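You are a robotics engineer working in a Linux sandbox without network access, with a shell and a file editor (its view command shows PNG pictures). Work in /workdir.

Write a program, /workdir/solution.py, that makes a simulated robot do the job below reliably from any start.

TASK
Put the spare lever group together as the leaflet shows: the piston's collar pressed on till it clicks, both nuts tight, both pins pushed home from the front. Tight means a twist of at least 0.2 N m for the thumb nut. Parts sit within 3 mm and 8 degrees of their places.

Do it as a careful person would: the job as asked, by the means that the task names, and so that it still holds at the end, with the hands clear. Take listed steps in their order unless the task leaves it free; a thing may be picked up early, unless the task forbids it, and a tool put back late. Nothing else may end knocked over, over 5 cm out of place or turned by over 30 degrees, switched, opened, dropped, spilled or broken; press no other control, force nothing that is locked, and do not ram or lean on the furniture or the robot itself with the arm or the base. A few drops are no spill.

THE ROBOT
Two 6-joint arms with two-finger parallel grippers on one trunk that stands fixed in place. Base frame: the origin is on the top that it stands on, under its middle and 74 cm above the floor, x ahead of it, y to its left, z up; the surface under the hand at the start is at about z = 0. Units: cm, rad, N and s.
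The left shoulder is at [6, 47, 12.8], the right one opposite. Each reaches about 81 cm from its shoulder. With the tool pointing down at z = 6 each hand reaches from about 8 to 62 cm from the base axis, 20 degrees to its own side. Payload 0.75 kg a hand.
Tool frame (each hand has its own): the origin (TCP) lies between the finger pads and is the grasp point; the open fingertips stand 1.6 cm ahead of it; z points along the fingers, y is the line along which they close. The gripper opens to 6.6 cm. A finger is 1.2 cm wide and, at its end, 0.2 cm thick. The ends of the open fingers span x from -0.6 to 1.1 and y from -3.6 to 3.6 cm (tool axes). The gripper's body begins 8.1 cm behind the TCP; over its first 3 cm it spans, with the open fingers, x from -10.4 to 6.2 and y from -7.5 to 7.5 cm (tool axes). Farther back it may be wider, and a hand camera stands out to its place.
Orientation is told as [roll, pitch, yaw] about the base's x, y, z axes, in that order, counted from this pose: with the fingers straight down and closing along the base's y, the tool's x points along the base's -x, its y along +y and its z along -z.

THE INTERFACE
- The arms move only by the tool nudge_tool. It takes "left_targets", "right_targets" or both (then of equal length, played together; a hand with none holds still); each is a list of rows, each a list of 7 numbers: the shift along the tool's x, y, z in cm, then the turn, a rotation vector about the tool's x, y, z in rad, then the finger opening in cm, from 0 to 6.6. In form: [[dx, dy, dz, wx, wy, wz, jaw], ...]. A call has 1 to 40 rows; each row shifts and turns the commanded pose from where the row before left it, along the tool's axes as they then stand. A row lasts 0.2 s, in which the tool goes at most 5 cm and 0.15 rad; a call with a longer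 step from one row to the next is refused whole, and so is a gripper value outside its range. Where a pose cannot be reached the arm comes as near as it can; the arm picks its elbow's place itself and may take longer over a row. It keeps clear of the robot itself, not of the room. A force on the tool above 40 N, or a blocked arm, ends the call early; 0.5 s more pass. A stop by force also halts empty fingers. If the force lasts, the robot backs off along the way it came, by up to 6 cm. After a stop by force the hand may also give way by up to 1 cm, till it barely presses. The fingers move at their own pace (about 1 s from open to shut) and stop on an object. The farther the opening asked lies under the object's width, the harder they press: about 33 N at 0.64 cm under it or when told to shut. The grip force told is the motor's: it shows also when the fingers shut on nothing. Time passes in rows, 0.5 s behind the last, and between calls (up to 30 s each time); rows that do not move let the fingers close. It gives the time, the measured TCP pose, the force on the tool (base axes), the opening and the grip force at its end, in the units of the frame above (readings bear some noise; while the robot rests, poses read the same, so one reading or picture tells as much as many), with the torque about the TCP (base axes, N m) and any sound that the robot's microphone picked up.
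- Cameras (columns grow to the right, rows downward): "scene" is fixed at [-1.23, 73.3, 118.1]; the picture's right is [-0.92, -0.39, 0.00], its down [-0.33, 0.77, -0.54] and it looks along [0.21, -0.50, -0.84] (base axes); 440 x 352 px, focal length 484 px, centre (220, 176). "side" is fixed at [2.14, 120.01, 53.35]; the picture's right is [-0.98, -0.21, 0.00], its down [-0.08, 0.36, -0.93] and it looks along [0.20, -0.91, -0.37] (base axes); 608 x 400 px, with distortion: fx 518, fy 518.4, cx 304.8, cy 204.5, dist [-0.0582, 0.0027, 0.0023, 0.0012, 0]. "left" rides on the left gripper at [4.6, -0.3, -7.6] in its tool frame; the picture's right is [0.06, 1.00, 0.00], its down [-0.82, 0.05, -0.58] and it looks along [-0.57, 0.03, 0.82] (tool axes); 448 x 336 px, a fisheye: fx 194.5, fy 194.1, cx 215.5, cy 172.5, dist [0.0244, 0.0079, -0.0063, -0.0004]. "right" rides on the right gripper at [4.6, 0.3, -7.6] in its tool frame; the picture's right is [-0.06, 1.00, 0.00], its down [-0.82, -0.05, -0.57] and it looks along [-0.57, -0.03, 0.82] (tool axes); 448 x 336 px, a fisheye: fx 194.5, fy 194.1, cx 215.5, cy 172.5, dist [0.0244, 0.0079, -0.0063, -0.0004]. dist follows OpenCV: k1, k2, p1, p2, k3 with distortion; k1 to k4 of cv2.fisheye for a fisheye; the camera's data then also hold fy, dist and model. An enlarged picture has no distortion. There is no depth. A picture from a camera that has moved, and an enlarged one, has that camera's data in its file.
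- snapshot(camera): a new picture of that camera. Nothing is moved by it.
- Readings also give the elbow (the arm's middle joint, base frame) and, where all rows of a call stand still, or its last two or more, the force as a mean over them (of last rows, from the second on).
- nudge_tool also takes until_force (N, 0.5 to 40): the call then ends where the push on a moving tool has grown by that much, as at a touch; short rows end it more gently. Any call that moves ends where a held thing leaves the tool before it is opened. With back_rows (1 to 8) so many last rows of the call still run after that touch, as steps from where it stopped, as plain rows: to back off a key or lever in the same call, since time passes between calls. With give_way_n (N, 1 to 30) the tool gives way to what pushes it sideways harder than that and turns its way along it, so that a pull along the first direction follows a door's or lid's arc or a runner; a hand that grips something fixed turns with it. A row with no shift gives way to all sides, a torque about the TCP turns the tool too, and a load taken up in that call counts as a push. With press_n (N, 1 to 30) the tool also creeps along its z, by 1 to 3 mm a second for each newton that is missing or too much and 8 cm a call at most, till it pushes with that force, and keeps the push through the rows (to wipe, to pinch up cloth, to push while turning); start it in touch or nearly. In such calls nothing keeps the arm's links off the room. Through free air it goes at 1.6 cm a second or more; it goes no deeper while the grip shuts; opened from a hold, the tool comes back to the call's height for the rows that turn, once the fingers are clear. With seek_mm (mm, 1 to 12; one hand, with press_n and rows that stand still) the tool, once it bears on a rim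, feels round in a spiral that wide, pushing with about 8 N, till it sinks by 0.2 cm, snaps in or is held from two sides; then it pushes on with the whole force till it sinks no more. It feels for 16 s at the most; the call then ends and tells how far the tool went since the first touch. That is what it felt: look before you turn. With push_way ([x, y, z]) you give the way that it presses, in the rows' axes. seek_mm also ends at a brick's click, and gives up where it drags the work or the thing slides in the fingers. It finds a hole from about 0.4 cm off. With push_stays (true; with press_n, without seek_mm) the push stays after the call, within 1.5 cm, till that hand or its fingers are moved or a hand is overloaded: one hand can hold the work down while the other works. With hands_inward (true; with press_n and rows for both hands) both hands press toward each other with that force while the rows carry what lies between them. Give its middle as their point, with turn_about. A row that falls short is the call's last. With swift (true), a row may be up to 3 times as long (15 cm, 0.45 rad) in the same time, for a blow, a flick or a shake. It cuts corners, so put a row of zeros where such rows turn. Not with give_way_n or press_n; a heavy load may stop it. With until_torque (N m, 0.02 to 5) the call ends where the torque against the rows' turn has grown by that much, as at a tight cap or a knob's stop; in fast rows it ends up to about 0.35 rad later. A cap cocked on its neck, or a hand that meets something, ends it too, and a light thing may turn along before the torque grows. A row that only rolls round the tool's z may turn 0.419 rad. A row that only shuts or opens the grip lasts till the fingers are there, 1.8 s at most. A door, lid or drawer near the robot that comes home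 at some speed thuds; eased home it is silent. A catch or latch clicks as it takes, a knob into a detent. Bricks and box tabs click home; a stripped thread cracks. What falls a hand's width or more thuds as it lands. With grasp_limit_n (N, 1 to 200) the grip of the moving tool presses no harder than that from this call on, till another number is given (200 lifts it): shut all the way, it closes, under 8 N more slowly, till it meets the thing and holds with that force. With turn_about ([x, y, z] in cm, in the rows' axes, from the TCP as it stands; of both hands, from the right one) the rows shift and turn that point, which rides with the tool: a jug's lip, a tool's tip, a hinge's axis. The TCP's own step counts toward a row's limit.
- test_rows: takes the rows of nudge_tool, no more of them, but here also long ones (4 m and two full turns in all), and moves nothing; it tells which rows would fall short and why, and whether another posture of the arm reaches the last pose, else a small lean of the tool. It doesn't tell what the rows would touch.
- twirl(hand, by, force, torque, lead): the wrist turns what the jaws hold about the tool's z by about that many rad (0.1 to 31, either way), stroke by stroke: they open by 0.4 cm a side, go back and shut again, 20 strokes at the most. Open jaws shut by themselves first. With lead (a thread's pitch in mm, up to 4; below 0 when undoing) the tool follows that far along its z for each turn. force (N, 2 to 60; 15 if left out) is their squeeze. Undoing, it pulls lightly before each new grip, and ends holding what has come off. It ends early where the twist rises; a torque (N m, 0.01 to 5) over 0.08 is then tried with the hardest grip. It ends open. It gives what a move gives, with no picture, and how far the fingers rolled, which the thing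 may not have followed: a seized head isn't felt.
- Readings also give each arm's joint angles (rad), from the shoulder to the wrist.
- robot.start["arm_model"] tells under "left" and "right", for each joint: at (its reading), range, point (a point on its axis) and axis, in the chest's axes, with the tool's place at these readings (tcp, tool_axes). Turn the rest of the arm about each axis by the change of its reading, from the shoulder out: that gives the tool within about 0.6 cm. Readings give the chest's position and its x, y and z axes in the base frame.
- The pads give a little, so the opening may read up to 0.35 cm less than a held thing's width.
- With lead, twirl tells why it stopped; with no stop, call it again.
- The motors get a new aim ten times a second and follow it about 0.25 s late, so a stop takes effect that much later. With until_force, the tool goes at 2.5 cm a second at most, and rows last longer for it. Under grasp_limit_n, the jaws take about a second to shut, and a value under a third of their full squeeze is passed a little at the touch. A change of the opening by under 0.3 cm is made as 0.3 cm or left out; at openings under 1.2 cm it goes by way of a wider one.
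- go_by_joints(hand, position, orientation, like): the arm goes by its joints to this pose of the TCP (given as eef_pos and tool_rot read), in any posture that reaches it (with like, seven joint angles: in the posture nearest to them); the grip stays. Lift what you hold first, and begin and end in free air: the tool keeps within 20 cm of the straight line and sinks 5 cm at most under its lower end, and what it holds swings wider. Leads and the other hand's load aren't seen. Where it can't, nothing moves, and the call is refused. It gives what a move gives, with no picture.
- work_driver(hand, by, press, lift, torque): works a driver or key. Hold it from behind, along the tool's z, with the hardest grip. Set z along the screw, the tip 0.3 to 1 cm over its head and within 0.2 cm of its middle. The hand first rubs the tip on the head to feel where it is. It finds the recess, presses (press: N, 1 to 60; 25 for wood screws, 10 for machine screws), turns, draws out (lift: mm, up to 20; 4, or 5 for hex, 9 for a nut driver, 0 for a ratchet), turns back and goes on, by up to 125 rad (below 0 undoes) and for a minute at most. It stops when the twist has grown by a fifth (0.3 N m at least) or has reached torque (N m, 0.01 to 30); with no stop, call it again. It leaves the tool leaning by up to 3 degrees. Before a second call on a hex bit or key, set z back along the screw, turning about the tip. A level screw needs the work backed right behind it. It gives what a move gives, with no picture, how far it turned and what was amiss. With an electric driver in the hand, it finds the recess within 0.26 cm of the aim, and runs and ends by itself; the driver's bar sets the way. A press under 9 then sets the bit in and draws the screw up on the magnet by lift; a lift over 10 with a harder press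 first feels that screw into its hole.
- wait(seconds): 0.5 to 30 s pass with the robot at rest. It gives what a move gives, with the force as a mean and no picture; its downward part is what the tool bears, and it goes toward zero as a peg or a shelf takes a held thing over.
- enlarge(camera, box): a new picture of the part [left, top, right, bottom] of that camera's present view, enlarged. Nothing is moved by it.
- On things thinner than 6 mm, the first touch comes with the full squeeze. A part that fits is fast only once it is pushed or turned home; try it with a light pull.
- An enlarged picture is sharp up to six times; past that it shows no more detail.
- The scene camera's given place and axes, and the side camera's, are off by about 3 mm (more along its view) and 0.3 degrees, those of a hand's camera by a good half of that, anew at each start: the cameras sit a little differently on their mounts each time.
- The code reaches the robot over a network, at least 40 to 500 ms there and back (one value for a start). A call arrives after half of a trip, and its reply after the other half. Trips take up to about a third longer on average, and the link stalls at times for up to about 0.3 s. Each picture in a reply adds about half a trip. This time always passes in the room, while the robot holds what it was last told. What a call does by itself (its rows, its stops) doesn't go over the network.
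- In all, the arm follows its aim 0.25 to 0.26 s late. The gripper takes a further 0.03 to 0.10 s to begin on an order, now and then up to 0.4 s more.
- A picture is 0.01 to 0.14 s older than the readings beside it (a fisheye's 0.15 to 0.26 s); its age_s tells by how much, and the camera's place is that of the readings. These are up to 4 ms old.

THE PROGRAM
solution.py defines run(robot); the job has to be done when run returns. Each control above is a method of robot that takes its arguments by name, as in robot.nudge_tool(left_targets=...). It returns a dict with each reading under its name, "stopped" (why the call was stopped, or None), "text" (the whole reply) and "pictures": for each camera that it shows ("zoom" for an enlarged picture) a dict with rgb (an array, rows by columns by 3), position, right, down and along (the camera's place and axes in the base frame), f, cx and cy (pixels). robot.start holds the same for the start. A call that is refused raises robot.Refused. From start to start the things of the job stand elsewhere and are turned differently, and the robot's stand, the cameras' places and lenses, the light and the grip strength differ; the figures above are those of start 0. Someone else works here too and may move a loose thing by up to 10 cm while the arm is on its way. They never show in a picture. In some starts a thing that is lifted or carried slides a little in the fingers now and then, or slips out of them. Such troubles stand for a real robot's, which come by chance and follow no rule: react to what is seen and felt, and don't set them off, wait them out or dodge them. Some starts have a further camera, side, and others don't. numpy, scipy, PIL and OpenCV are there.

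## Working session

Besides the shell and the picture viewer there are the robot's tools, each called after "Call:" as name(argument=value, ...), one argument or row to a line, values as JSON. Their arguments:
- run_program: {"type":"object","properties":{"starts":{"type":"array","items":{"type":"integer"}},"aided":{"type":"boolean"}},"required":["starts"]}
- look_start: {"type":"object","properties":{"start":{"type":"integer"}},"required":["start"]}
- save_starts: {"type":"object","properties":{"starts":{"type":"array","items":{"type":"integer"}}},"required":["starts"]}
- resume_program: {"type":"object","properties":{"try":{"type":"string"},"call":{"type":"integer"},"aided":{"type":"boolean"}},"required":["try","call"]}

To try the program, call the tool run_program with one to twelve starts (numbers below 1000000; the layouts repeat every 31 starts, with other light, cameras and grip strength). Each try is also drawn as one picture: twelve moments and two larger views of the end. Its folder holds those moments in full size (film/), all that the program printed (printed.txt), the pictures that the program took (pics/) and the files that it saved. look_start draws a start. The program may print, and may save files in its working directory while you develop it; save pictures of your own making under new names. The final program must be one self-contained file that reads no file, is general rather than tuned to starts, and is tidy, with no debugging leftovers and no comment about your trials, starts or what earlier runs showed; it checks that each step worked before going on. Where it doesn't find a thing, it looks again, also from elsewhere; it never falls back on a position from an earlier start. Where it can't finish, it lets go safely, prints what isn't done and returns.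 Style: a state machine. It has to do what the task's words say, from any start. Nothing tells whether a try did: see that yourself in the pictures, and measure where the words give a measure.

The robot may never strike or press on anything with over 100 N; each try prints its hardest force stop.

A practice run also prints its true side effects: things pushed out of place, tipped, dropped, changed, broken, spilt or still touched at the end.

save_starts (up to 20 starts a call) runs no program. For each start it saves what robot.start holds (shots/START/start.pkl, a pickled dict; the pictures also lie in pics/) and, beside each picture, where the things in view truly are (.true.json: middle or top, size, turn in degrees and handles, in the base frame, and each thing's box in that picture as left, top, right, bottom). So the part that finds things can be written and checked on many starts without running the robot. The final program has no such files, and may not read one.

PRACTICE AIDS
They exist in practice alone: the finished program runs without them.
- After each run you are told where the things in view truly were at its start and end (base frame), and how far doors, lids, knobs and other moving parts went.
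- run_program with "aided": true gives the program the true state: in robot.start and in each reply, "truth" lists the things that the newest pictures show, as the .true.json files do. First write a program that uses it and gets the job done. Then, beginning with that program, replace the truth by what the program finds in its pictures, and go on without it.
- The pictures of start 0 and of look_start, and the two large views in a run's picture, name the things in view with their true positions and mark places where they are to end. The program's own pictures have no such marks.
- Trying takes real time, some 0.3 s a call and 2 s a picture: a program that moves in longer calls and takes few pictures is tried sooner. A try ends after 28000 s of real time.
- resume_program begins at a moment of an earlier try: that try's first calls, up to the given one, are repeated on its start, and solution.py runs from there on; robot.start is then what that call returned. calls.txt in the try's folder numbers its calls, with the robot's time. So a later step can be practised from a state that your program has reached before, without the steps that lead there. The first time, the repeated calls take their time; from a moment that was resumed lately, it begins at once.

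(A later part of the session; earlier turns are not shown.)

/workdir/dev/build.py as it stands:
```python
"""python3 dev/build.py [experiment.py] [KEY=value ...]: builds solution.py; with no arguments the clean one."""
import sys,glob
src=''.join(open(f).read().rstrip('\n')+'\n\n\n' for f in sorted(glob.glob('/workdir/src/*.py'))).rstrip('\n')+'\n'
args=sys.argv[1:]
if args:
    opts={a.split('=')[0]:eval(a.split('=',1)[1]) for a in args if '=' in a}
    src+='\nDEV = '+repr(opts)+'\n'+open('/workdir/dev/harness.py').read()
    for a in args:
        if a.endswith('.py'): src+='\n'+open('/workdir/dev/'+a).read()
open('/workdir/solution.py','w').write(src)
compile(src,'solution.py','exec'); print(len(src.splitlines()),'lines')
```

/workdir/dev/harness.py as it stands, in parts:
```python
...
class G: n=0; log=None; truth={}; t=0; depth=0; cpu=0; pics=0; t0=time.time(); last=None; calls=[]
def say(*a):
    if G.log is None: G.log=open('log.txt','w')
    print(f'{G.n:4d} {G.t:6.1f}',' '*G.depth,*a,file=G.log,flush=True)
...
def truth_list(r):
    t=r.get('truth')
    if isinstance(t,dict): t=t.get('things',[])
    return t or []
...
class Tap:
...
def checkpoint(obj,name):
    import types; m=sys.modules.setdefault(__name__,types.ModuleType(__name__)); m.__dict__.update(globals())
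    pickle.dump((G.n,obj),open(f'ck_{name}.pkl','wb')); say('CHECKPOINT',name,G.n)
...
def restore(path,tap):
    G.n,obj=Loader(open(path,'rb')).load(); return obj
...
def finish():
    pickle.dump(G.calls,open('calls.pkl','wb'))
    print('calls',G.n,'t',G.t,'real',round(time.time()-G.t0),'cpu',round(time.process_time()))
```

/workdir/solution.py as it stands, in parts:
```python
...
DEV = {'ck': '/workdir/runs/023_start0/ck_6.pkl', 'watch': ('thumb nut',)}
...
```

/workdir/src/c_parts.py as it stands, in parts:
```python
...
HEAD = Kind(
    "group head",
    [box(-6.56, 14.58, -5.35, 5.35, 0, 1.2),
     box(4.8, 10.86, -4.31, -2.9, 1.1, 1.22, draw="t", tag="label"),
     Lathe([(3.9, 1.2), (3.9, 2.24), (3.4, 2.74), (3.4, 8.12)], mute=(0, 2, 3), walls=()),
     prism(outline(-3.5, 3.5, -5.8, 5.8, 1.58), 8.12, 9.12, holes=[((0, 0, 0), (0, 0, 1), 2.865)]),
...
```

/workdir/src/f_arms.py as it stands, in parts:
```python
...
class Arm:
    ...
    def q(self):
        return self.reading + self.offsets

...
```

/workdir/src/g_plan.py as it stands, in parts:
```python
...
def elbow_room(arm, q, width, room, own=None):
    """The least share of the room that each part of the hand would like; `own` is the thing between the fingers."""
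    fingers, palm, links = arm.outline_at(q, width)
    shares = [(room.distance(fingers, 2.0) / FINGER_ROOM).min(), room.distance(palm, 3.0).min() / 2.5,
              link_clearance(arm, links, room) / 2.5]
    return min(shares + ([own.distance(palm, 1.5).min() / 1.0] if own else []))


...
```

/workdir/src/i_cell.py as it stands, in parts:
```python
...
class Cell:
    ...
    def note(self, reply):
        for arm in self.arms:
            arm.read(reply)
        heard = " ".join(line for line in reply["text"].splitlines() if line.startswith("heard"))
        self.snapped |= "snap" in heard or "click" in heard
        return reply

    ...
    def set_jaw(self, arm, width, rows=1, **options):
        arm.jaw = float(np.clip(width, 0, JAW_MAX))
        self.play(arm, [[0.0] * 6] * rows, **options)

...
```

```bash
cd /workdir; cat > dev/x5.py <<'E'
def nuts(): return [(t['centre'],t['yaw'],t['tilt']) for t in truth_list(G.last) if t['name']=='thumb nut' and t['centre'][2]>5]
def run(robot):
    tap=Tap(robot)
    try:
        cell,W,done,turn,arm=restore(DEV['ck'],tap); cell.robot=tap; G.last=robot.start; head=W[HEAD][0]; nut=done[-1]
        room=cell.room(arm,[nut,done[6]],alone=True)
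        ok=[a for a in np.arange(-2,2.01,0.1) if elbow_room(arm,arm.q+(0,0,0,0,0,a),3.3,room)>0.3 and abs(arm.q[5]+a)<2.9]
        print(np.round(ok,1)); lo=hi=0
        while any(abs(a-(lo-0.1))<.01 for a in ok): lo-=0.1
        while any(abs(a-(hi+0.1))<.01 for a in ok): hi+=0.1
        def roll(a,**k):
            n=int(abs(a)/0.3)+1; r=cell.note(tap.nudge_tool(**{arm.name+'_targets':[[0,0,0,0,0,a/n,arm.jaw]]*n+[[0]*6+[arm.jaw]]*2},**k)); return r
        at=0
        for s in range(DEV['n']):
            r=roll(hi-at,until_torque=0.25); print(s,nuts(),arm.moment,arm.force.round(0),round(arm.q[5],2),r['stopped'] or '')
            if r['stopped']: break
            cell.set_jaw(arm,3.3,rows=2); roll(lo-hi); at=lo; cell.set_jaw(arm,0)
        checkpoint((cell,W,done,turn,arm),'t')
    except Exception:
        say(traceback.format_exc()); print(traceback.format_exc()[-400:])
    finish()
E
python3 dev/build.py x1.py x5.py "ck='/workdir/runs/026_start0/ck_m.pkl'" "watch=('thumb nut',)" n=25
```

```text
1825 lines
```

Call:
resume_program(
  try="026_start0",
  call=315,
  aided=true,
)

```text
start 0: the program ran to its end; ended at 504 s after 45 calls; force stops 0; side effects: none; picture: runs/027_start0/film.png
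truly, at the start (base frame, cm): spare group head middle [27.0, 6.0, 7.9], turned 89.0 degrees; cylinder liner middle [47.2, 15.1, 3.2], turned 58.0 degrees; piston middle [42.8, 34.7, 6.4], turned -104.0 degrees; piston seal middle [23.0, 31.2, 0.4], turned -112.0 degrees; piston seal middle [28.5, 39.6, 0.4], turned -136.0 degrees; spacer ring middle [39.2, 6.1, 0.4], turned 13.0 degrees; cylinder cover middle [29.2, -18.7, 2.3], turned -63.0 degrees; hand lever middle [42.4, -19.5, 3.9], turned -63.0 degrees; cross pin middle [36.0, -26.0, 3.4], turned -63.0 degrees; cross pin middle [38.2, -30.4, 3.4], turned -63.0 degrees; piston collar middle [34.5, 25.3, 0.8], turned -52.0 degrees; thumb nut middle [26.9, -29.9, 1.6], turned -63.0 degrees; thumb nut middle [31.8, -35.2, 1.6], turned 98.0 degrees; parts board middle [34.3, -23.4, 2.4], turned -63.0 degrees; lever group leaflet middle [64.3, 2.2, 13.3], turned -91.0 degrees; mill crank middle [41.6, 49.2, 16.3], turned -90.0 degrees
truly, at the end (base frame, cm): spare group head middle [27.3, 5.8, 7.9], turned 87.0 degrees; cylinder liner middle [27.1, 1.8, 6.4], turned 132.0 degrees; piston middle [27.1, 1.8, 9.4], turned -94.0 degrees; cylinder cover middle [27.0, 1.8, 10.1], turned 87.0 degrees; hand lever middle [42.4, -19.5, 3.9], turned -63.0 degrees; cross pin middle [36.0, -26.0, 3.4], turned -63.0 degrees; cross pin middle [38.2, -30.4, 3.4], turned -63.0 degrees; thumb nut middle [31.7, 1.6, 11.8], turned 51.0 degrees; thumb nut middle [31.8, -35.2, 1.6], turned 98.0 degrees; mill crank middle [41.6, 49.2, 16.3], turned -90.0 degrees; crank nut middle [41.6, 53.4, 16.3], turned -90.0 degrees; parts board middle [34.3, -23.4, 2.4], turned -63.0 degrees; mill hopper middle [41.6, 53.4, 11.5], turned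 -90.0 degrees; worn cone burr middle [27.6, 46.4, 2.0], turned -90.0 degrees; ring burr middle [41.6, 53.4, 8.0], turned -90.0 degrees; cone burr middle [41.6, 53.4, 8.6], turned -90.0 degrees
[-2.  -1.9 -1.8 -0.1  0.   0.1  0.2  0.3  0.4  0.5  0.6  0.7  0.8  0.9  1.   1.1  1.2  1.3  1.4]
0 [([31.6, 1.9, 12.1], -157.0, 0)] [-0.36  0.14  0.09] [11. 20.  1.] 2.0 
1 [([31.7, 1.6, 12.1], 132.0, 0)] [0.25 0.02 0.12] [ 3.  7. -3.] 2.0 
2 [([31.7, 1.6, 12.1], 76.0, 0)] [-0.02  0.07  0.06] [ 6.  9. -1.] 2.0 
3 [([31.7, 1.6, 12.0], -8.0, 0)] [0.02 0.05 0.11] [ 4.  5. -2.] 2.0 
4 [([31.7, 1.6, 12.0], -95.0, 0)] [-0.27  0.18  0.07] [ 6.  8. -1.] 2.0 
5 [([31.7, 1.6, 12.0], -177.0, 0)] [0.09 0.01 0.1 ] [ 3.  4. -2.] 2.0 
6 [([31.7, 1.5, 12.0], 101.0, 0)] [0.2  0.11 0.09] [ 3.  4. -3.] 2.0 
7 [([31.7, 1.5, 11.9], 20.0, 0)] [-0.06  0.01  0.05] [ 3.  1. -2.] 2.0 
8 [([31.7, 1.5, 11.9], -65.0, 0)] [ 0.25 -0.14  0.08] [ 1. -1. -3.] 2.01 
9 [([31.7, 1.5, 11.9], -152.0, 0)] [-0.27  0.02  0.04] [ 7. 10.  3.] 2.0 
10 [([31.7, 1.5, 11.8], 122.0, 0)] [-0.05  0.03  0.07] [ 5.  6. -0.] 2.0 
11 [([31.7, 1.6, 11.8], 51.0, 0)] [ 0.12 -0.19 -0.02] [3. 6. 3.] 2.0 stopped in row 8 (right hand): the held thing left the tool; the commanded pose is now the measured one
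calls 360 t 503.9 real 93 cpu 1
```

```bash
cd /workdir; cat runs/027_start0/printed.txt | cut -c1-220; tail -12 runs/027_start0/log.txt | cut -c1-270
```

```text
[-2.  -1.9 -1.8 -0.1  0.   0.1  0.2  0.3  0.4  0.5  0.6  0.7  0.8  0.9  1.   1.1  1.2  1.3  1.4]
0 [([31.6, 1.9, 12.1], -157.0, 0)] [-0.36  0.14  0.09] [11. 20.  1.] 2.0 
1 [([31.7, 1.6, 12.1], 132.0, 0)] [0.25 0.02 0.12] [ 3.  7. -3.] 2.0 
2 [([31.7, 1.6, 12.1], 76.0, 0)] [-0.02  0.07  0.06] [ 6.  9. -1.] 2.0 
3 [([31.7, 1.6, 12.0], -8.0, 0)] [0.02 0.05 0.11] [ 4.  5. -2.] 2.0 
4 [([31.7, 1.6, 12.0], -95.0, 0)] [-0.27  0.18  0.07] [ 6.  8. -1.] 2.0 
5 [([31.7, 1.6, 12.0], -177.0, 0)] [0.09 0.01 0.1 ] [ 3.  4. -2.] 2.0 
6 [([31.7, 1.5, 12.0], 101.0, 0)] [0.2  0.11 0.09] [ 3.  4. -3.] 2.0 
7 [([31.7, 1.5, 11.9], 20.0, 0)] [-0.06  0.01  0.05] [ 3.  1. -2.] 2.0 
8 [([31.7, 1.5, 11.9], -65.0, 0)] [ 0.25 -0.14  0.08] [ 1. -1. -3.] 2.01 
9 [([31.7, 1.5, 11.9], -152.0, 0)] [-0.27  0.02  0.04] [ 7. 10.  3.] 2.0 
10 [([31.7, 1.5, 11.8], 122.0, 0)] [-0.05  0.03  0.07] [ 5.  6. -0.] 2.0 
11 [([31.7, 1.6, 11.8], 51.0, 0)] [ 0.12 -0.19 -0.02] [3. 6. 3.] 2.0 stopped in row 8 (right hand): the held thing left the tool; the commanded pose is now the measured one
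calls 360 t 503.9 real 93 cpu 1
 350  486.8  . nudge r 8  pos [31.13  1.15 13.93] F [6.1 8.9 2.6] M [-0.18  0.12 -0.06] w 3.33 0.5  [(11.9, 0), (1.6, 0)]
 351  487.8  . nudge r 1  pos [31.43  0.87 13.94] F [-0.7 -6.7  0.2] M [ 0.18 -0.06 -0.04] w 2.45 33.1  [(11.9, 0), (1.6, 0)]
 352  490.1  . nudge r 8 {'until_torque': 0.25} pos [31.39  1.16 13.99] F [ 7.  10.6  4. ] M [-0.27  0.02  0.04] w 2.41 33.1  [(11.9, 0), (1.6, 0)]
 353  491.3  . nudge r 2  pos [31.22  1.25 14.  ] F [4.7 6.1 1.1] M [ 0.08 -0.12  0.  ] w 3.33 0.0  [(11.9, 0), (1.6, 0)]
 354  493.5  . nudge r 8  pos [31.15  1.14 13.72] F [6.1 8.5 1.9] M [-0.12  0.12 -0.01] w 3.33 1.0  [(11.9, 0), (1.6, 0)]
 355  494.5  . nudge r 1  pos [31.44  0.89 13.72] F [ -3.2 -11.8  -8.2] M [ 0.26 -0.11 -0.02] w 2.49 32.6  [(11.9, 0), (1.6, 0)]
 356  496.7  . nudge r 8 {'until_torque': 0.25} pos [31.38  1.17 13.81] F [3.4 3.5 0.1] M [-0.05  0.03  0.07] w 2.45 32.8  [(11.8, 0), (1.6, 0)]
 357  497.9  . nudge r 2  pos [31.21  1.1  13.93] F [3.8 6.5 2.5] M [-0.26  0.01  0.  ] w 3.34 0.1  [(11.8, 0), (1.6, 0)]
 358  500.1  . nudge r 8  pos [31.14  1.17 14.03] F [3.8 7.7 1.8] M [-0.12  0.04 -0.04] w 3.34 0.1  [(11.8, 0), (1.6, 0)]
 359  501.5  . nudge r 1  pos [31.43  0.88 14.02] F [ 2.  -0.4 -0.1] M [ 0.    0.03 -0.02] w 2.43 33.2  [(11.8, 0), (1.6, 0)]
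 360  503.9  . nudge r 8 {'until_torque': 0.25} pos [30.95  1.16 14.42] F [-4.2 -6.1 -2.4] M [ 0.12 -0.19 -0.02] w 0.0 25.8 ['stopped in row 8 (right hand): the held thing left the tool; the commanded pose is now the measured one'] [(11.8, 0), (1.6, 0)]
 360  503.9  CHECKPOINT t 360
```

```bash
cd /workdir; ls; ls src dev runs; wc -l src/*.py dev/*.py
```

```text
dev
pics
runs
shots
solution.py
src
start0
dev:
ba0.py
base0.py
build.py
c1.py
c2.py
c3.py
c4.py
c5.py
e2.py
e3.py
e4.py
e5.py
em1.py
em2.py
expl.py
f1.py
fr1.py
fr2.py
fr3.py
g1.py
gridview.py
harness.py
kin0.py
lay.py
models_p.py
mont.py
off.py
tools.py
tr.py
x1.py
x2.py
x3.py
x4.py
x5.py

runs:
003_start0
004_start16
005_start16
006_start10
007_start10
007_start16
007_start3
008_start16
009_start0
010_start0
010_start5
010_start9
011_start0
011_start9
012_start0
012_start9
013_start0
013_start16
014_start16
015_start16
016_start16
017_start16
018_start0
018_start16
018_start9
019_start0
019_start16
019_start9
020_start0
021_start0
022_start0
023_start0
024_start0
025_start0
026_start0
027_start0

src:
a_geom.py
b_shapes.py
c_parts.py
d_vision.py
e_belief.py
f_arms.py
g_plan.py
h_moves.py
i_cell.py
j_hands.py
k_fit.py
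   106 src/a_geom.py
   153 src/b_shapes.py
   206 src/c_parts.py
   200 src/d_vision.py
   108 src/e_belief.py
   179 src/f_arms.py
   193 src/g_plan.py
   101 src/h_moves.py
   177 src/i_cell.py
   139 src/j_hands.py
    47 src/k_fit.py
    26 dev/ba0.py
    47 dev/base0.py
    11 dev/build.py
    14 dev/c1.py
    17 dev/c2.py
    16 dev/c3.py
    26 dev/c4.py
    51 dev/c5.py
    50 dev/e2.py
    53 dev/e3.py
    27 dev/e4.py
    16 dev/e5.py
    23 dev/em1.py
    26 dev/em2.py
    55 dev/expl.py
    16 dev/f1.py
    16 dev/fr1.py
    15 dev/fr2.py
    11 dev/fr3.py
    25 dev/g1.py
     9 dev/gridview.py
   137 dev/harness.py
    40 dev/kin0.py
    24 dev/lay.py
    64 dev/models_p.py
    14 dev/mont.py
    10 dev/off.py
    59 dev/tools.py
     8 dev/tr.py
    50 dev/x1.py
    28 dev/x2.py
    20 dev/x3.py
    18 dev/x4.py
    21 dev/x5.py
  2652 total
```

```bash
cd /workdir; cat src/a_geom.py src/b_shapes.py src/c_parts.py
```

```text
import itertools
import math

import cv2
import numpy as np
from scipy.spatial import ConvexHull
from scipy.spatial.transform import Rotation

# ---------------------------------------------------------------- geometry (cm, rad)

EYE = np.eye(3)
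UP = np.array([0.0, 0.0, 1.0])
DOWNWARD = np.diag([-1.0, 1.0, -1.0])


def rot(v):
    return cv2.Rodrigues(np.asarray(v, float).reshape(3, 1))[0]


def rotvec(R):
    return Rotation.from_matrix(R).as_rotvec()


def rot_x(a):
    c, s = math.cos(a), math.sin(a)
    return np.array([[1.0, 0, 0], [0, c, -s], [0, s, c]])


def rot_y(a):
    c, s = math.cos(a), math.sin(a)
    return np.array([[c, 0, s], [0, 1.0, 0], [-s, 0, c]])


def rot_z(a):
    c, s = math.cos(a), math.sin(a)
    return np.array([[c, -s, 0], [s, c, 0], [0, 0, 1.0]])


def frame(R=EYE, p=(0, 0, 0)):
    M = np.eye(4)
    M[:3, :3] = R
    M[:3, 3] = p
    return M


def shift(x=0.0, y=0.0, z=0.0):
    return frame(EYE, (x, y, z))


def flat(x, y, z=0.0, yaw=0.0):
    return frame(rot_z(yaw), (x, y, z))


def inv(M):
    return frame(M[:3, :3].T, -M[:3, :3].T @ M[:3, 3])


def carry(M, points):
    return np.asarray(points, float) @ M[:3, :3].T + M[:3, 3]


def yaw_of(M):
    return math.atan2(M[1, 0] - M[0, 1], M[0, 0] + M[1, 1])


def tilt_of(M):
    return math.acos(min(1.0, max(-1.0, M[2, 2])))


def wrap(a, period=2 * math.pi):
    return (a + period / 2) % period - period / 2


def norm(v):
    return float(np.linalg.norm(v))


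def unit(v):
    v = np.asarray(v, float)
    return v / np.maximum(np.linalg.norm(v, axis=-1, keepdims=True), 1e-12)


def skew(v):
    return np.array([[0, -v[2], v[1]], [v[2], 0, -v[0]], [-v[1], v[0], 0.0]])


def nudged(M, step):
    """The pose M shifted by step[:3] and turned by step[3:] about its origin, in its parent's axes."""
    return frame(rot(step[3:]) @ M[:3, :3], M[:3, 3] + step[:3])


def gap(M, goal):
    """The step for which nudged(M, step) is the goal."""
    return np.r_[goal[:3, 3] - M[:3, 3], rotvec(goal[:3, :3] @ M[:3, :3].T)]


def blend(A, B, t):
    return nudged(A, gap(A, B) * t)


def turn_onto(a, b):
    """The least rotation that takes the direction a to the direction b."""
    axis = np.cross(a, b)
    return rot(unit(axis) * math.atan2(norm(axis), float(np.dot(a, b))))


# ---------------------------------------------------------------- shapes: their edges, and what they hide

class Lathe:
    """A surface of revolution about the z axis of `at`, from a profile of (radius, z) points.

    `mute` lists the profile points whose circles are not drawn; `walls` lists the
    profile segments that show an outline (all, if left out).
    """

    def __init__(self, profile, at=np.eye(4), mute=(), walls=None, tag=""):
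        self.profile, self.at, self.tag = np.array(profile, float), at, tag
        self.back, self.mute = np.linalg.inv(at), mute
        self.walls = range(len(profile) - 1) if walls is None else walls

    def edges(self, eye, step):
        points, tangents = [], []
        for i, (r, z) in enumerate(self.profile):
            if r > 0 and i not in self.mute:
                a = np.linspace(0, 2 * math.pi, max(12, int(2 * math.pi * r / step)), endpoint=False)
                points.append(np.c_[r * np.cos(a), r * np.sin(a), np.full(len(a), z)])
                tangents.append(np.c_[-np.sin(a), np.cos(a), 0 * a])
        e = carry(self.back, eye)
        for i in self.walls:
            (r0, z0), (r1, z1) = self.profile[i], self.profile[i + 1]
            if abs(z1 - z0) < 0.25:
                continue
            c = (r0 + (r1 - r0) / (z1 - z0) * (e[2] - z0)) / max(math.hypot(e[0], e[1]), 1e-6)
            if abs(c) < 1:
                for a in math.atan2(e[1], e[0]) + np.array([1, -1]) * math.acos(c):
                    p, d = line_samples((r0 * math.cos(a), r0 * math.sin(a), z0),
                                        (r1 * math.cos(a), r1 * math.sin(a), z1), step)
                    points.append(p)
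                    tangents.append(d)
        if not points:
            return np.zeros((0, 3)), np.zeros((0, 3))
        return carry(self.at, np.vstack(points)), np.vstack(tangents) @ self.at[:3, :3].T

    def hides(self, eye, points, last):
        e = carry(self.back, eye)
        d = carry(self.back, points) - e
        dd, ed, ee = d[:, 0] ** 2 + d[:, 1] ** 2, d[:, :2] @ e[:2], e[:2] @ e[:2]
        hidden = np.zeros(len(d), bool)
        if not (ee - ed ** 2 / (dd + 1e-12) < self.profile[:, 0].max() ** 2).any():
            return hidden
        for (r0, z0), (r1, z1) in zip(self.profile, self.profile[1:]):
            if abs(z1 - z0) < 1e-6:
                t = (z0 - e[2]) / (d[:, 2] + 1e-12)
                r = np.sqrt(np.abs(ee + 2 * ed * t + dd * t * t))
                hidden |= (t > 0) & (t < last) & (r > min(r0, r1)) & (r < max(r0, r1))
                continue
            k = (r1 - r0) / (z1 - z0)
            m, n = r0 + k * (e[2] - z0), k * d[:, 2]
            a, b, c = dd - n * n + 1e-12, ed - m * n, ee - m * m
            disc = b * b - a * c
            root = np.sqrt(np.maximum(disc, 0))
            for t in ((-b - root) / a, (-b + root) / a):
                z = e[2] + t * d[:, 2]
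                hidden |= (disc > 1e-7 * np.abs(b * b)) & (t > 0) & (t < last) & (z > min(z0, z1)) & (z < max(z0, z1))
        return hidden


class Hull:
    """A convex solid, given by its corners and by the lines on it that show as edges.

    `holes` are (centre, axis, radius) of round holes that one can look into.
    """

    def __init__(self, corners, lines=(), holes=(), at=np.eye(4), tag=""):
        self.corners, self.tag = carry(at, corners), tag
        self.lines = [carry(at, line) for line in lines]
        self.holes = [(carry(at, c), at[:3, :3] @ np.array(a, float), r) for c, a, r in holes]
        self.planes = np.unique(ConvexHull(self.corners).equations.round(6), axis=0)

    def edges(self, eye, step):
        parts = [line_samples(a, b, step) for a, b in self.lines]
        if not parts:
            return np.zeros((0, 3)), np.zeros((0, 3))
        return np.vstack([p for p, _ in parts]), np.vstack([d for _, d in parts])

    def hides(self, eye, points, last):
        d = points - eye
        height = self.planes[:, :3] @ eye + self.planes[:, 3] + 0.004
        rate = d @ self.planes[:, :3].T + 1e-12
        t = -height / rate
        enter = np.where(rate < 0, t, 0).max(1)
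        leave = np.where(rate > 0, t, 9e9).min(1)
        hidden = (enter < leave) & (enter < last)
        for centre, axis, radius in self.holes:
            off = eye + d * enter[:, None] - centre
            hidden &= np.linalg.norm(off - np.outer(off @ axis, axis), axis=1) > radius
        return hidden

    def distance(self, points):
        return (points @ self.planes[:, :3].T + self.planes[:, 3]).max(1)


def line_samples(a, b, step):
    a, b = np.array(a, float), np.array(b, float)
    n = max(1, int(round(norm(b - a) / step)))
    return a + np.outer((np.arange(n) + 0.5) / n, b - a), np.tile(unit(b - a), (n, 1))


def outline(x0, x1, y0, y1, r=0.0, n=4):
    """A rectangle with corners rounded by r."""
    if r == 0:
        return [(x1, y1), (x0, y1), (x0, y0), (x1, y0)]
    centres = outline(x0 + r, x1 - r, y0 + r, y1 - r)
    return [(x + r * math.cos(a), y + r * math.sin(a)) for i, (x, y) in enumerate(centres)
            for a in np.linspace(i, i + 1, n + 1) * math.pi / 2]


def loop(corners):
    return list(zip(corners, corners[1:] + corners[:1]))


def prism(shape, z0, z1, at=np.eye(4), holes=(), top=None, draw="bts", tag=""):
    """A solid between `shape` at z0 and `top` at z1; `draw` picks its bottom, top and side edges."""
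    low = [(x, y, z0) for x, y in shape]
    high = [(x, y, z1) for x, y in (top or shape)]
    lines = (loop(low) if "b" in draw else []) + (loop(high) if "t" in draw else [])
    if "s" in draw and len(shape) == 4:
        lines += list(zip(low, high))
    return Hull(low + high, lines, holes, at, tag)


def box(x0, x1, y0, y1, z0, z1, **more):
    return prism(outline(x0, x1, y0, y1), z0, z1, **more)


def bore(radius, chamfer, z0, z1, at=np.eye(4), tag=""):
    """The wall of a through hole with a chamfer at each end."""
    return Lathe([(radius + chamfer, z0), (radius, z0 + chamfer), (radius, z1 - chamfer), (radius + chamfer, z1)],
                 at, walls=(), tag=tag)


def visible_edges(body, eye, step, blockers=()):
    """Points and tangents on the edges of a body (a list of shapes) that an eye sees, and the shape of each.

    `blockers` are (pose, body) of other things, in this body's frame.
    """
    parts = [shape.edges(eye, step) for shape in body]
    points, tangents = np.vstack([p for p, _ in parts]), np.vstack([d for _, d in parts])
    owner = np.concatenate([np.full(len(p), i) for i, (p, _) in enumerate(parts)])
    for pose, shapes, play in [(np.eye(4), body, 0.04)] + [(*blocker, 0.3) for blocker in blockers]:
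        back = inv(pose)
        for shape in shapes:
            if len(points):
                last = 1 - play / np.linalg.norm(points - eye, axis=1)
                keep = ~shape.hides(carry(back, eye), carry(back, points), last)
                points, tangents, owner = points[keep], tangents[keep], owner[keep]
    return points, tangents, owner


# ---------------------------------------------------------------- solids, for keeping clear

def block(x0, x1, y0, y1, z0, z1, corner=0.0, hole=0.0, at=np.eye(4)):
    """A solid: its pose, and its half sizes, corner radius and the radius of a hole along its z."""
    middle = shift((x0 + x1) / 2, (y0 + y1) / 2, (z0 + z1) / 2)
    return at @ middle, np.array([(x1 - x0) / 2, (y1 - y0) / 2, (z1 - z0) / 2, corner, hole])


def column(r, z0, z1, hole=0.0, at=np.eye(4)):
    return block(-r, r, -r, r, z0, z1, r, hole, at)


def posed(pose, solids):
    return [(pose @ at, size) for at, size in solids]


def skin(corners, spacing):
    """Points on the sides of a solid given by two matching loops of corners, and on its ends."""
    low, high = (np.array(c, float) for c in corners)
    levels = np.linspace(0, 1, int(math.ceil(np.linalg.norm(high - low, axis=1).max() / spacing)) + 1)
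    points = []
    for t in levels:
        ring = low + (high - low) * t
        for a, b in zip(ring, np.roll(ring, -1, 0)):
            points.append(np.linspace(a, b, int(math.ceil(norm(b - a) / spacing + 1e-6)), endpoint=False))
    for ring in (low, high):
        n = int(math.ceil(max(norm(ring[1] - ring[0]), norm(ring[2] - ring[1])) / spacing)) + 1
        points += [np.linspace(a, b, n)[1:-1] for a, b in
                   zip(np.linspace(ring[0], ring[1], n)[1:-1], np.linspace(ring[3], ring[2], n)[1:-1])]
    return np.vstack(points)


def solid_skin(solid, spacing):
    at, (x, y, z, corner, hole) = solid
    points = skin([[(a, b, h) for a, b in outline(-x, x, -y, y)] for h in (-z, z)], spacing)
    core = np.clip(points[:, :2], [corner - x, corner - y], [x - corner, y - corner])
    off = points[:, :2] - core
    points[:, :2] = core + off * np.minimum(1, corner / (np.linalg.norm(off, axis=1, keepdims=True) + 1e-9))
    return carry(at, points[np.hypot(points[:, 0], points[:, 1]) >= hole])


class Room:
    """Solids, the table and other clutter, with the distance from points to the nearest of them."""

    def __init__(self, solids, clutter=None, table=True):
        self.back = np.array([inv(at)[:3] for at, _ in solids]).reshape(-1, 3, 4)
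        self.size = np.array([size for _, size in solids]).reshape(-1, 5)
        self.clutter, self.table = clutter, table

    def distance(self, points, within=6.0):
        nearest = np.minimum(points[:, 2], within) if self.table else np.full(len(points), within)
        if self.clutter:
            nearest = np.minimum(nearest, self.clutter.distance(points))
        middle = (points.min(0) + points.max(0)) / 2
        span = norm(points.max(0) - middle) + within
        near = np.linalg.norm(np.maximum(np.abs(self.back @ np.r_[middle, 1]) - self.size[:, :3], 0), axis=1) < span
        if near.any():
            local = np.abs(self.back[near, :, :3] @ points.T + self.back[near, :, 3:])
            x, y, z, corner, hole = self.size[near].T[:, :, None]
            across = outside(local[:, 0] - x + corner, local[:, 1] - y + corner) - corner
            across = np.where(hole > 0, np.maximum(across, hole - np.hypot(local[:, 0], local[:, 1])), across)
            nearest = np.minimum(nearest, outside(across, local[:, 2] - z).min(0))
        return nearest


def outside(a, b):
    """The signed distance to the quadrant in which a and b are both below zero."""
    return np.hypot(np.maximum(a, 0), np.maximum(b, 0)) + np.minimum(np.maximum(a, b), 0)


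# ---------------------------------------------------------------- the parts, each in its own frame

class Kind:
    """A kind of part: the shapes that show, the solids to keep clear of, and its symmetry about z (0: round)."""

    def __init__(self, name, body, solids, symmetry):
        self.name, self.body, self.solids, self.symmetry = name, body, solids, symmetry
        self.points = np.vstack([solid_skin(s, 0.9) for s in solids])
        self.low, self.high = self.points.min(0), self.points.max(0)
        self.middle = (self.low + self.high) / 2
        self.radius = float(np.linalg.norm(self.points - self.middle, axis=1).max())


ALONG_X, ALONG_Y = frame(rot_y(math.pi / 2)), frame(rot_x(-math.pi / 2))
POST_X, STUD_Y, STUD_TOP, PIVOT_Z, ROD_TOP, LINER_TOP = -4.8, 4.6, 11.52, 14.8, 15.8, 9.6


def tongue(x, hole_z):
    """The flat end with a cross hole that the post and the piston rod have."""
    flats = outline(x - 0.68, x + 0.68, -0.4, 0.4)
    return [prism(flats, hole_z - 0.8, hole_z + 0.68, holes=[((x, 0, hole_z), (0, 1, 0), 0.435)], tag="tongue"),
            prism(flats, hole_z + 0.68, hole_z + 1, top=outline(x - 0.5, x + 0.5, -0.22, 0.22), draw="ts", tag="tongue"),
            bore(0.343, 0.08, -0.4, 0.4, shift(x, 0, hole_z) @ ALONG_Y, tag="tongue")]


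def ring(inner, outer, c, squash=0.0):
    """A ring with chamfers, squashed along its y by a share of its width."""
    return [Lathe([(inner, c), (inner, 0.8 - c), (inner + c, 0.8), (outer - c, 0.8), (outer, 0.8 - c), (outer, c),
                   (outer - c, 0), (inner + c, 0), (inner, c)], np.diag([1, 1 - squash, 1, 1]),
                  walls=(4,), mute=(6, 7, 8))]


def seal_body(width=4.8):
    return ring(1.45, 2.4, 0.08, max(0.0, 1 - (width + 0.05) / 4.8))


def cheek(y0, y1):
    pivots = (0.0, POST_X)
    return [prism(outline(-6.0, 2.6, -0.8, 0.8, 0.27, 2), y0, y1, ALONG_Y,
                  holes=[((x, 0, 0), (0, 0, 1), 0.435) for x in pivots]),
            *(bore(0.344, 0.08, y0, y1, shift(x) @ ALONG_Y) for x in pivots)]


HEAD = Kind(
    "group head",
    [box(-6.56, 14.58, -5.35, 5.35, 0, 1.2),
     box(4.8, 10.86, -4.31, -2.9, 1.1, 1.22, draw="t", tag="label"),
     Lathe([(3.9, 1.2), (3.9, 2.24), (3.4, 2.74), (3.4, 8.12)], mute=(0, 2, 3), walls=()),
     prism(outline(-3.5, 3.5, -5.8, 5.8, 1.58), 8.12, 9.12, holes=[((0, 0, 0), (0, 0, 1), 2.865)]),
     Lathe([(2.855, 9.12), (2.745, 9.01), (2.745, 3.0)], mute=(2,), walls=()),
     *(Lathe([(0.38, 9.12), (0.38, STUD_TOP - 0.08), (0.3, STUD_TOP), (0, STUD_TOP)], shift(0, y))
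       for y in (STUD_Y, -STUD_Y)),
     Lathe([(0.795, 1.2), (0.795, 14.0), (0, 14.0)], shift(POST_X), mute=(0,)),
     *tongue(POST_X, PIVOT_Z),
     box(11.55, 13.51, -1.27, 1.27, 1.2, 13.58)],
    [block(-6.56, 14.58, -5.35, 5.35, 0, 1.2), column(3.9, 1.2, 8.12, 2.745),
     block(-3.5, 3.5, -5.8, 5.8, 8.12, 9.12, 1.58, 2.745),
     column(0.38, 9.12, STUD_TOP, at=shift(0, STUD_Y)), column(0.38, 9.12, STUD_TOP, at=shift(0, -STUD_Y)),
     column(0.8, 1.2, 14.0, at=shift(POST_X)), block(POST_X - 0.68, POST_X + 0.68, -0.4, 0.4, 14.0, ROD_TOP),
     block(11.55, 13.51, -1.27, 1.27, 1.2, 13.58)], 1)
BOARD_BLOCKS = [(-11.5, 11.5, -13, 13, 0, 0.8), (1, 10, 0, 2.03, 0.8, 4.82), (-9.52, -2.56, 7.34, 10.71, 0.8, 3.03),
                (6, 8.48, 7.34, 10.71, 0.8, 2.75), (-10, -3.05, -0.37, 0.37, 0.8, 1.8), (-10, -3.05, -5.37, -4.63, 0.8, 1.8)]
BOARD = Kind("parts board", [box(*b) for b in BOARD_BLOCKS], [block(*b) for b in BOARD_BLOCKS], 1)
LINER = Kind(
    "liner",
    [Lathe([(2.42, 0), (2.42, 6.27), (2.55, 6.4), (3.0, 6.4), (3.0, 6.1), (2.715, 6.1), (2.715, 0.15), (2.565, 0),
            (2.42, 0)], walls=(3, 5), mute=(7, 8))],
    [column(2.715, 0, 6.1, 2.42), column(3.0, 6.1, 6.4, 2.42)], 0)
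PISTON = Kind(
    "piston",
    [Lathe([(0, 0), (2.35, 0), (2.35, 0.78), (1.39, 0.78), (1.39, 2.98), (1.19, 3.18), (0.795, 3.18)], tag="foot"),
     Lathe([(0.795, 3.18), (0.795, 10.93), (0.725, 11.0), (0, 11.0)], mute=(0,), tag="rod"),
     *tongue(0, 11.8)],
    [column(2.35, 0, 0.8), column(1.39, 0.8, 3.2), column(0.8, 3.2, 11.0), block(-0.68, 0.68, -0.4, 0.4, 11.0, 12.8)], 2)
SEAL = Kind("seal", seal_body(), [column(2.4, 0, 0.8, 1.45)], 0)
SPACER = Kind("spacer ring", ring(1.43, 2.3, 0.087), [column(2.3, 0, 0.8, 1.43)], 0)
COLLAR = Kind(
    "collar",
    [Lathe([(0.828, 0), (0.828, 1.6), (1.25, 1.6), (1.35, 1.5), (1.35, 0.4), (2.2, 0.4), (2.2, 0), (0.828, 0)],
           walls=(3, 5), mute=(7,))],
    [column(2.2, 0, 0.4, 0.83), column(1.35, 0.4, 1.6, 0.83)], 0)
COVER_HOLES = [(0, 0.845), (STUD_Y, 0.454), (-STUD_Y, 0.454)]
COVER = Kind(
    "cover",
    [prism(outline(-2.9, 2.9, -5.8, 5.8, 1.39), 0, 1, holes=[((0, y, 0), (0, 0, 1), r + 0.125) for y, r in COVER_HOLES]),
     *(bore(r, 0.115, 0, 1, shift(0, y)) for y, r in COVER_HOLES)],
    [block(-2.9, 2.9, -5.8, 5.8, 0, 1, 1.39, 0.845)], 2)
NUT = Kind("thumb nut", [Lathe([(0, 0), (1.28, 0), (1.28, 1.5), (1.2, 1.6), (0, 1.6)], mute=(2,))],
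           [column(1.3, 0, 1.6)], 0)
LEVER = Kind(
    "lever",
    [*cheek(0.44, 0.84), *cheek(-0.84, -0.44), box(-4.08, -3.52, -0.44, 0.44, -0.8, 0.8),
     box(0.73, 2.6, -0.44, 0.44, -0.8, 0.8), Lathe([(0.48, 2.6), (0.48, 8.02)], ALONG_X),
     Lathe([(0, 8.02), (0.77, 8.02), (1.08, 9.19), (1.08, 16.02), (0.68, 16.84), (0, 16.84)], ALONG_X, mute=(2, 3))],
    [block(-6.0, 2.6, -0.84, 0.84, -0.8, 0.8), column(0.48, 2.6, 8.02, at=ALONG_X),
     column(1.1, 8.02, 16.84, at=ALONG_X)], 1)
PIN = Kind(
    "pin",
    [Lathe([(0, -1.6), (0.61, -1.6), (0.69, -1.52), (0.69, 0), (0.3, 0)], mute=(2,), tag="head"),
     Lathe([(0.3, 0), (0.3, 2.2), (0.12, 2.5), (0, 2.5)], mute=(0, 1), tag="shaft")],
    [column(0.69, -1.6, 0), column(0.3, 0, 2.5)], 0)

# Where the board keeps its parts.
ON_BOARD = [(COVER, shift(-6.54, -2.49, 1.8)), (LEVER, shift(-5.35, 9.03, 3.9)),
            (PIN, shift(2.97, -0.05, 3.37) @ ALONG_Y), (PIN, shift(8.0, -0.05, 3.37) @ ALONG_Y)]
BOARD_TOP = 0.8


# ---------------------------------------------------------------- the hand, in the tool's frame

JAW_MAX = 6.6
PINCH = np.array([0.385, 0.0, 1.575])  # between the ends of the fingertips
FINGER_LOOPS = [[(x, y, z) for x, y in outline(*span)] for z, span in (
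    (1.575, (-0.117, 0.888, -0.008, 0.15)), (-3.5, (-1.95, 1.82, 0.51, 2.62)), (-5.0, (-2.6, 2.4, 0.65, 2.8)),
    (-7.8, (-2.0, 2.0, 0.75, 2.8)))]
PALM = [block(-2.4, 2.4, -7.5, 7.5, -10.1, -7.7), block(2.4, 6.2, -1.4, 1.4, -9.8, -7.0),
        block(-11.0, -2.4, -2.3, 2.3, -14.5, -8.1), block(-3.2, 3.2, -3.5, 3.5, -22.0, -10.1)]
FINGER_SKIN = np.vstack([skin(FINGER_LOOPS[i:i + 2], spacing) for i, spacing in enumerate((0.5, 0.9, 1.2))])
PALM_SKIN = np.vstack([solid_skin(s, 1.6) for s in PALM])


def finger_points(width):
    side = FINGER_SKIN + (0, width / 2, 0)
    return np.vstack([side, side * (1, -1, 1)])


def finger_body(width):
    """The fingers as the hand's camera sees them."""
    body = []
    for sign in (1, -1):
        tip, root = ([(x, sign * (y + width / 2), z) for x, y, z in ring] for ring in FINGER_LOOPS[:2])
        half = [np.add(a, b) / 2 for a, b in zip(tip, root)]
        body.append(Hull(tip + root, [(tip[2], tip[3]), (tip[0], half[0]), (tip[2], half[2])]))
    return body
```

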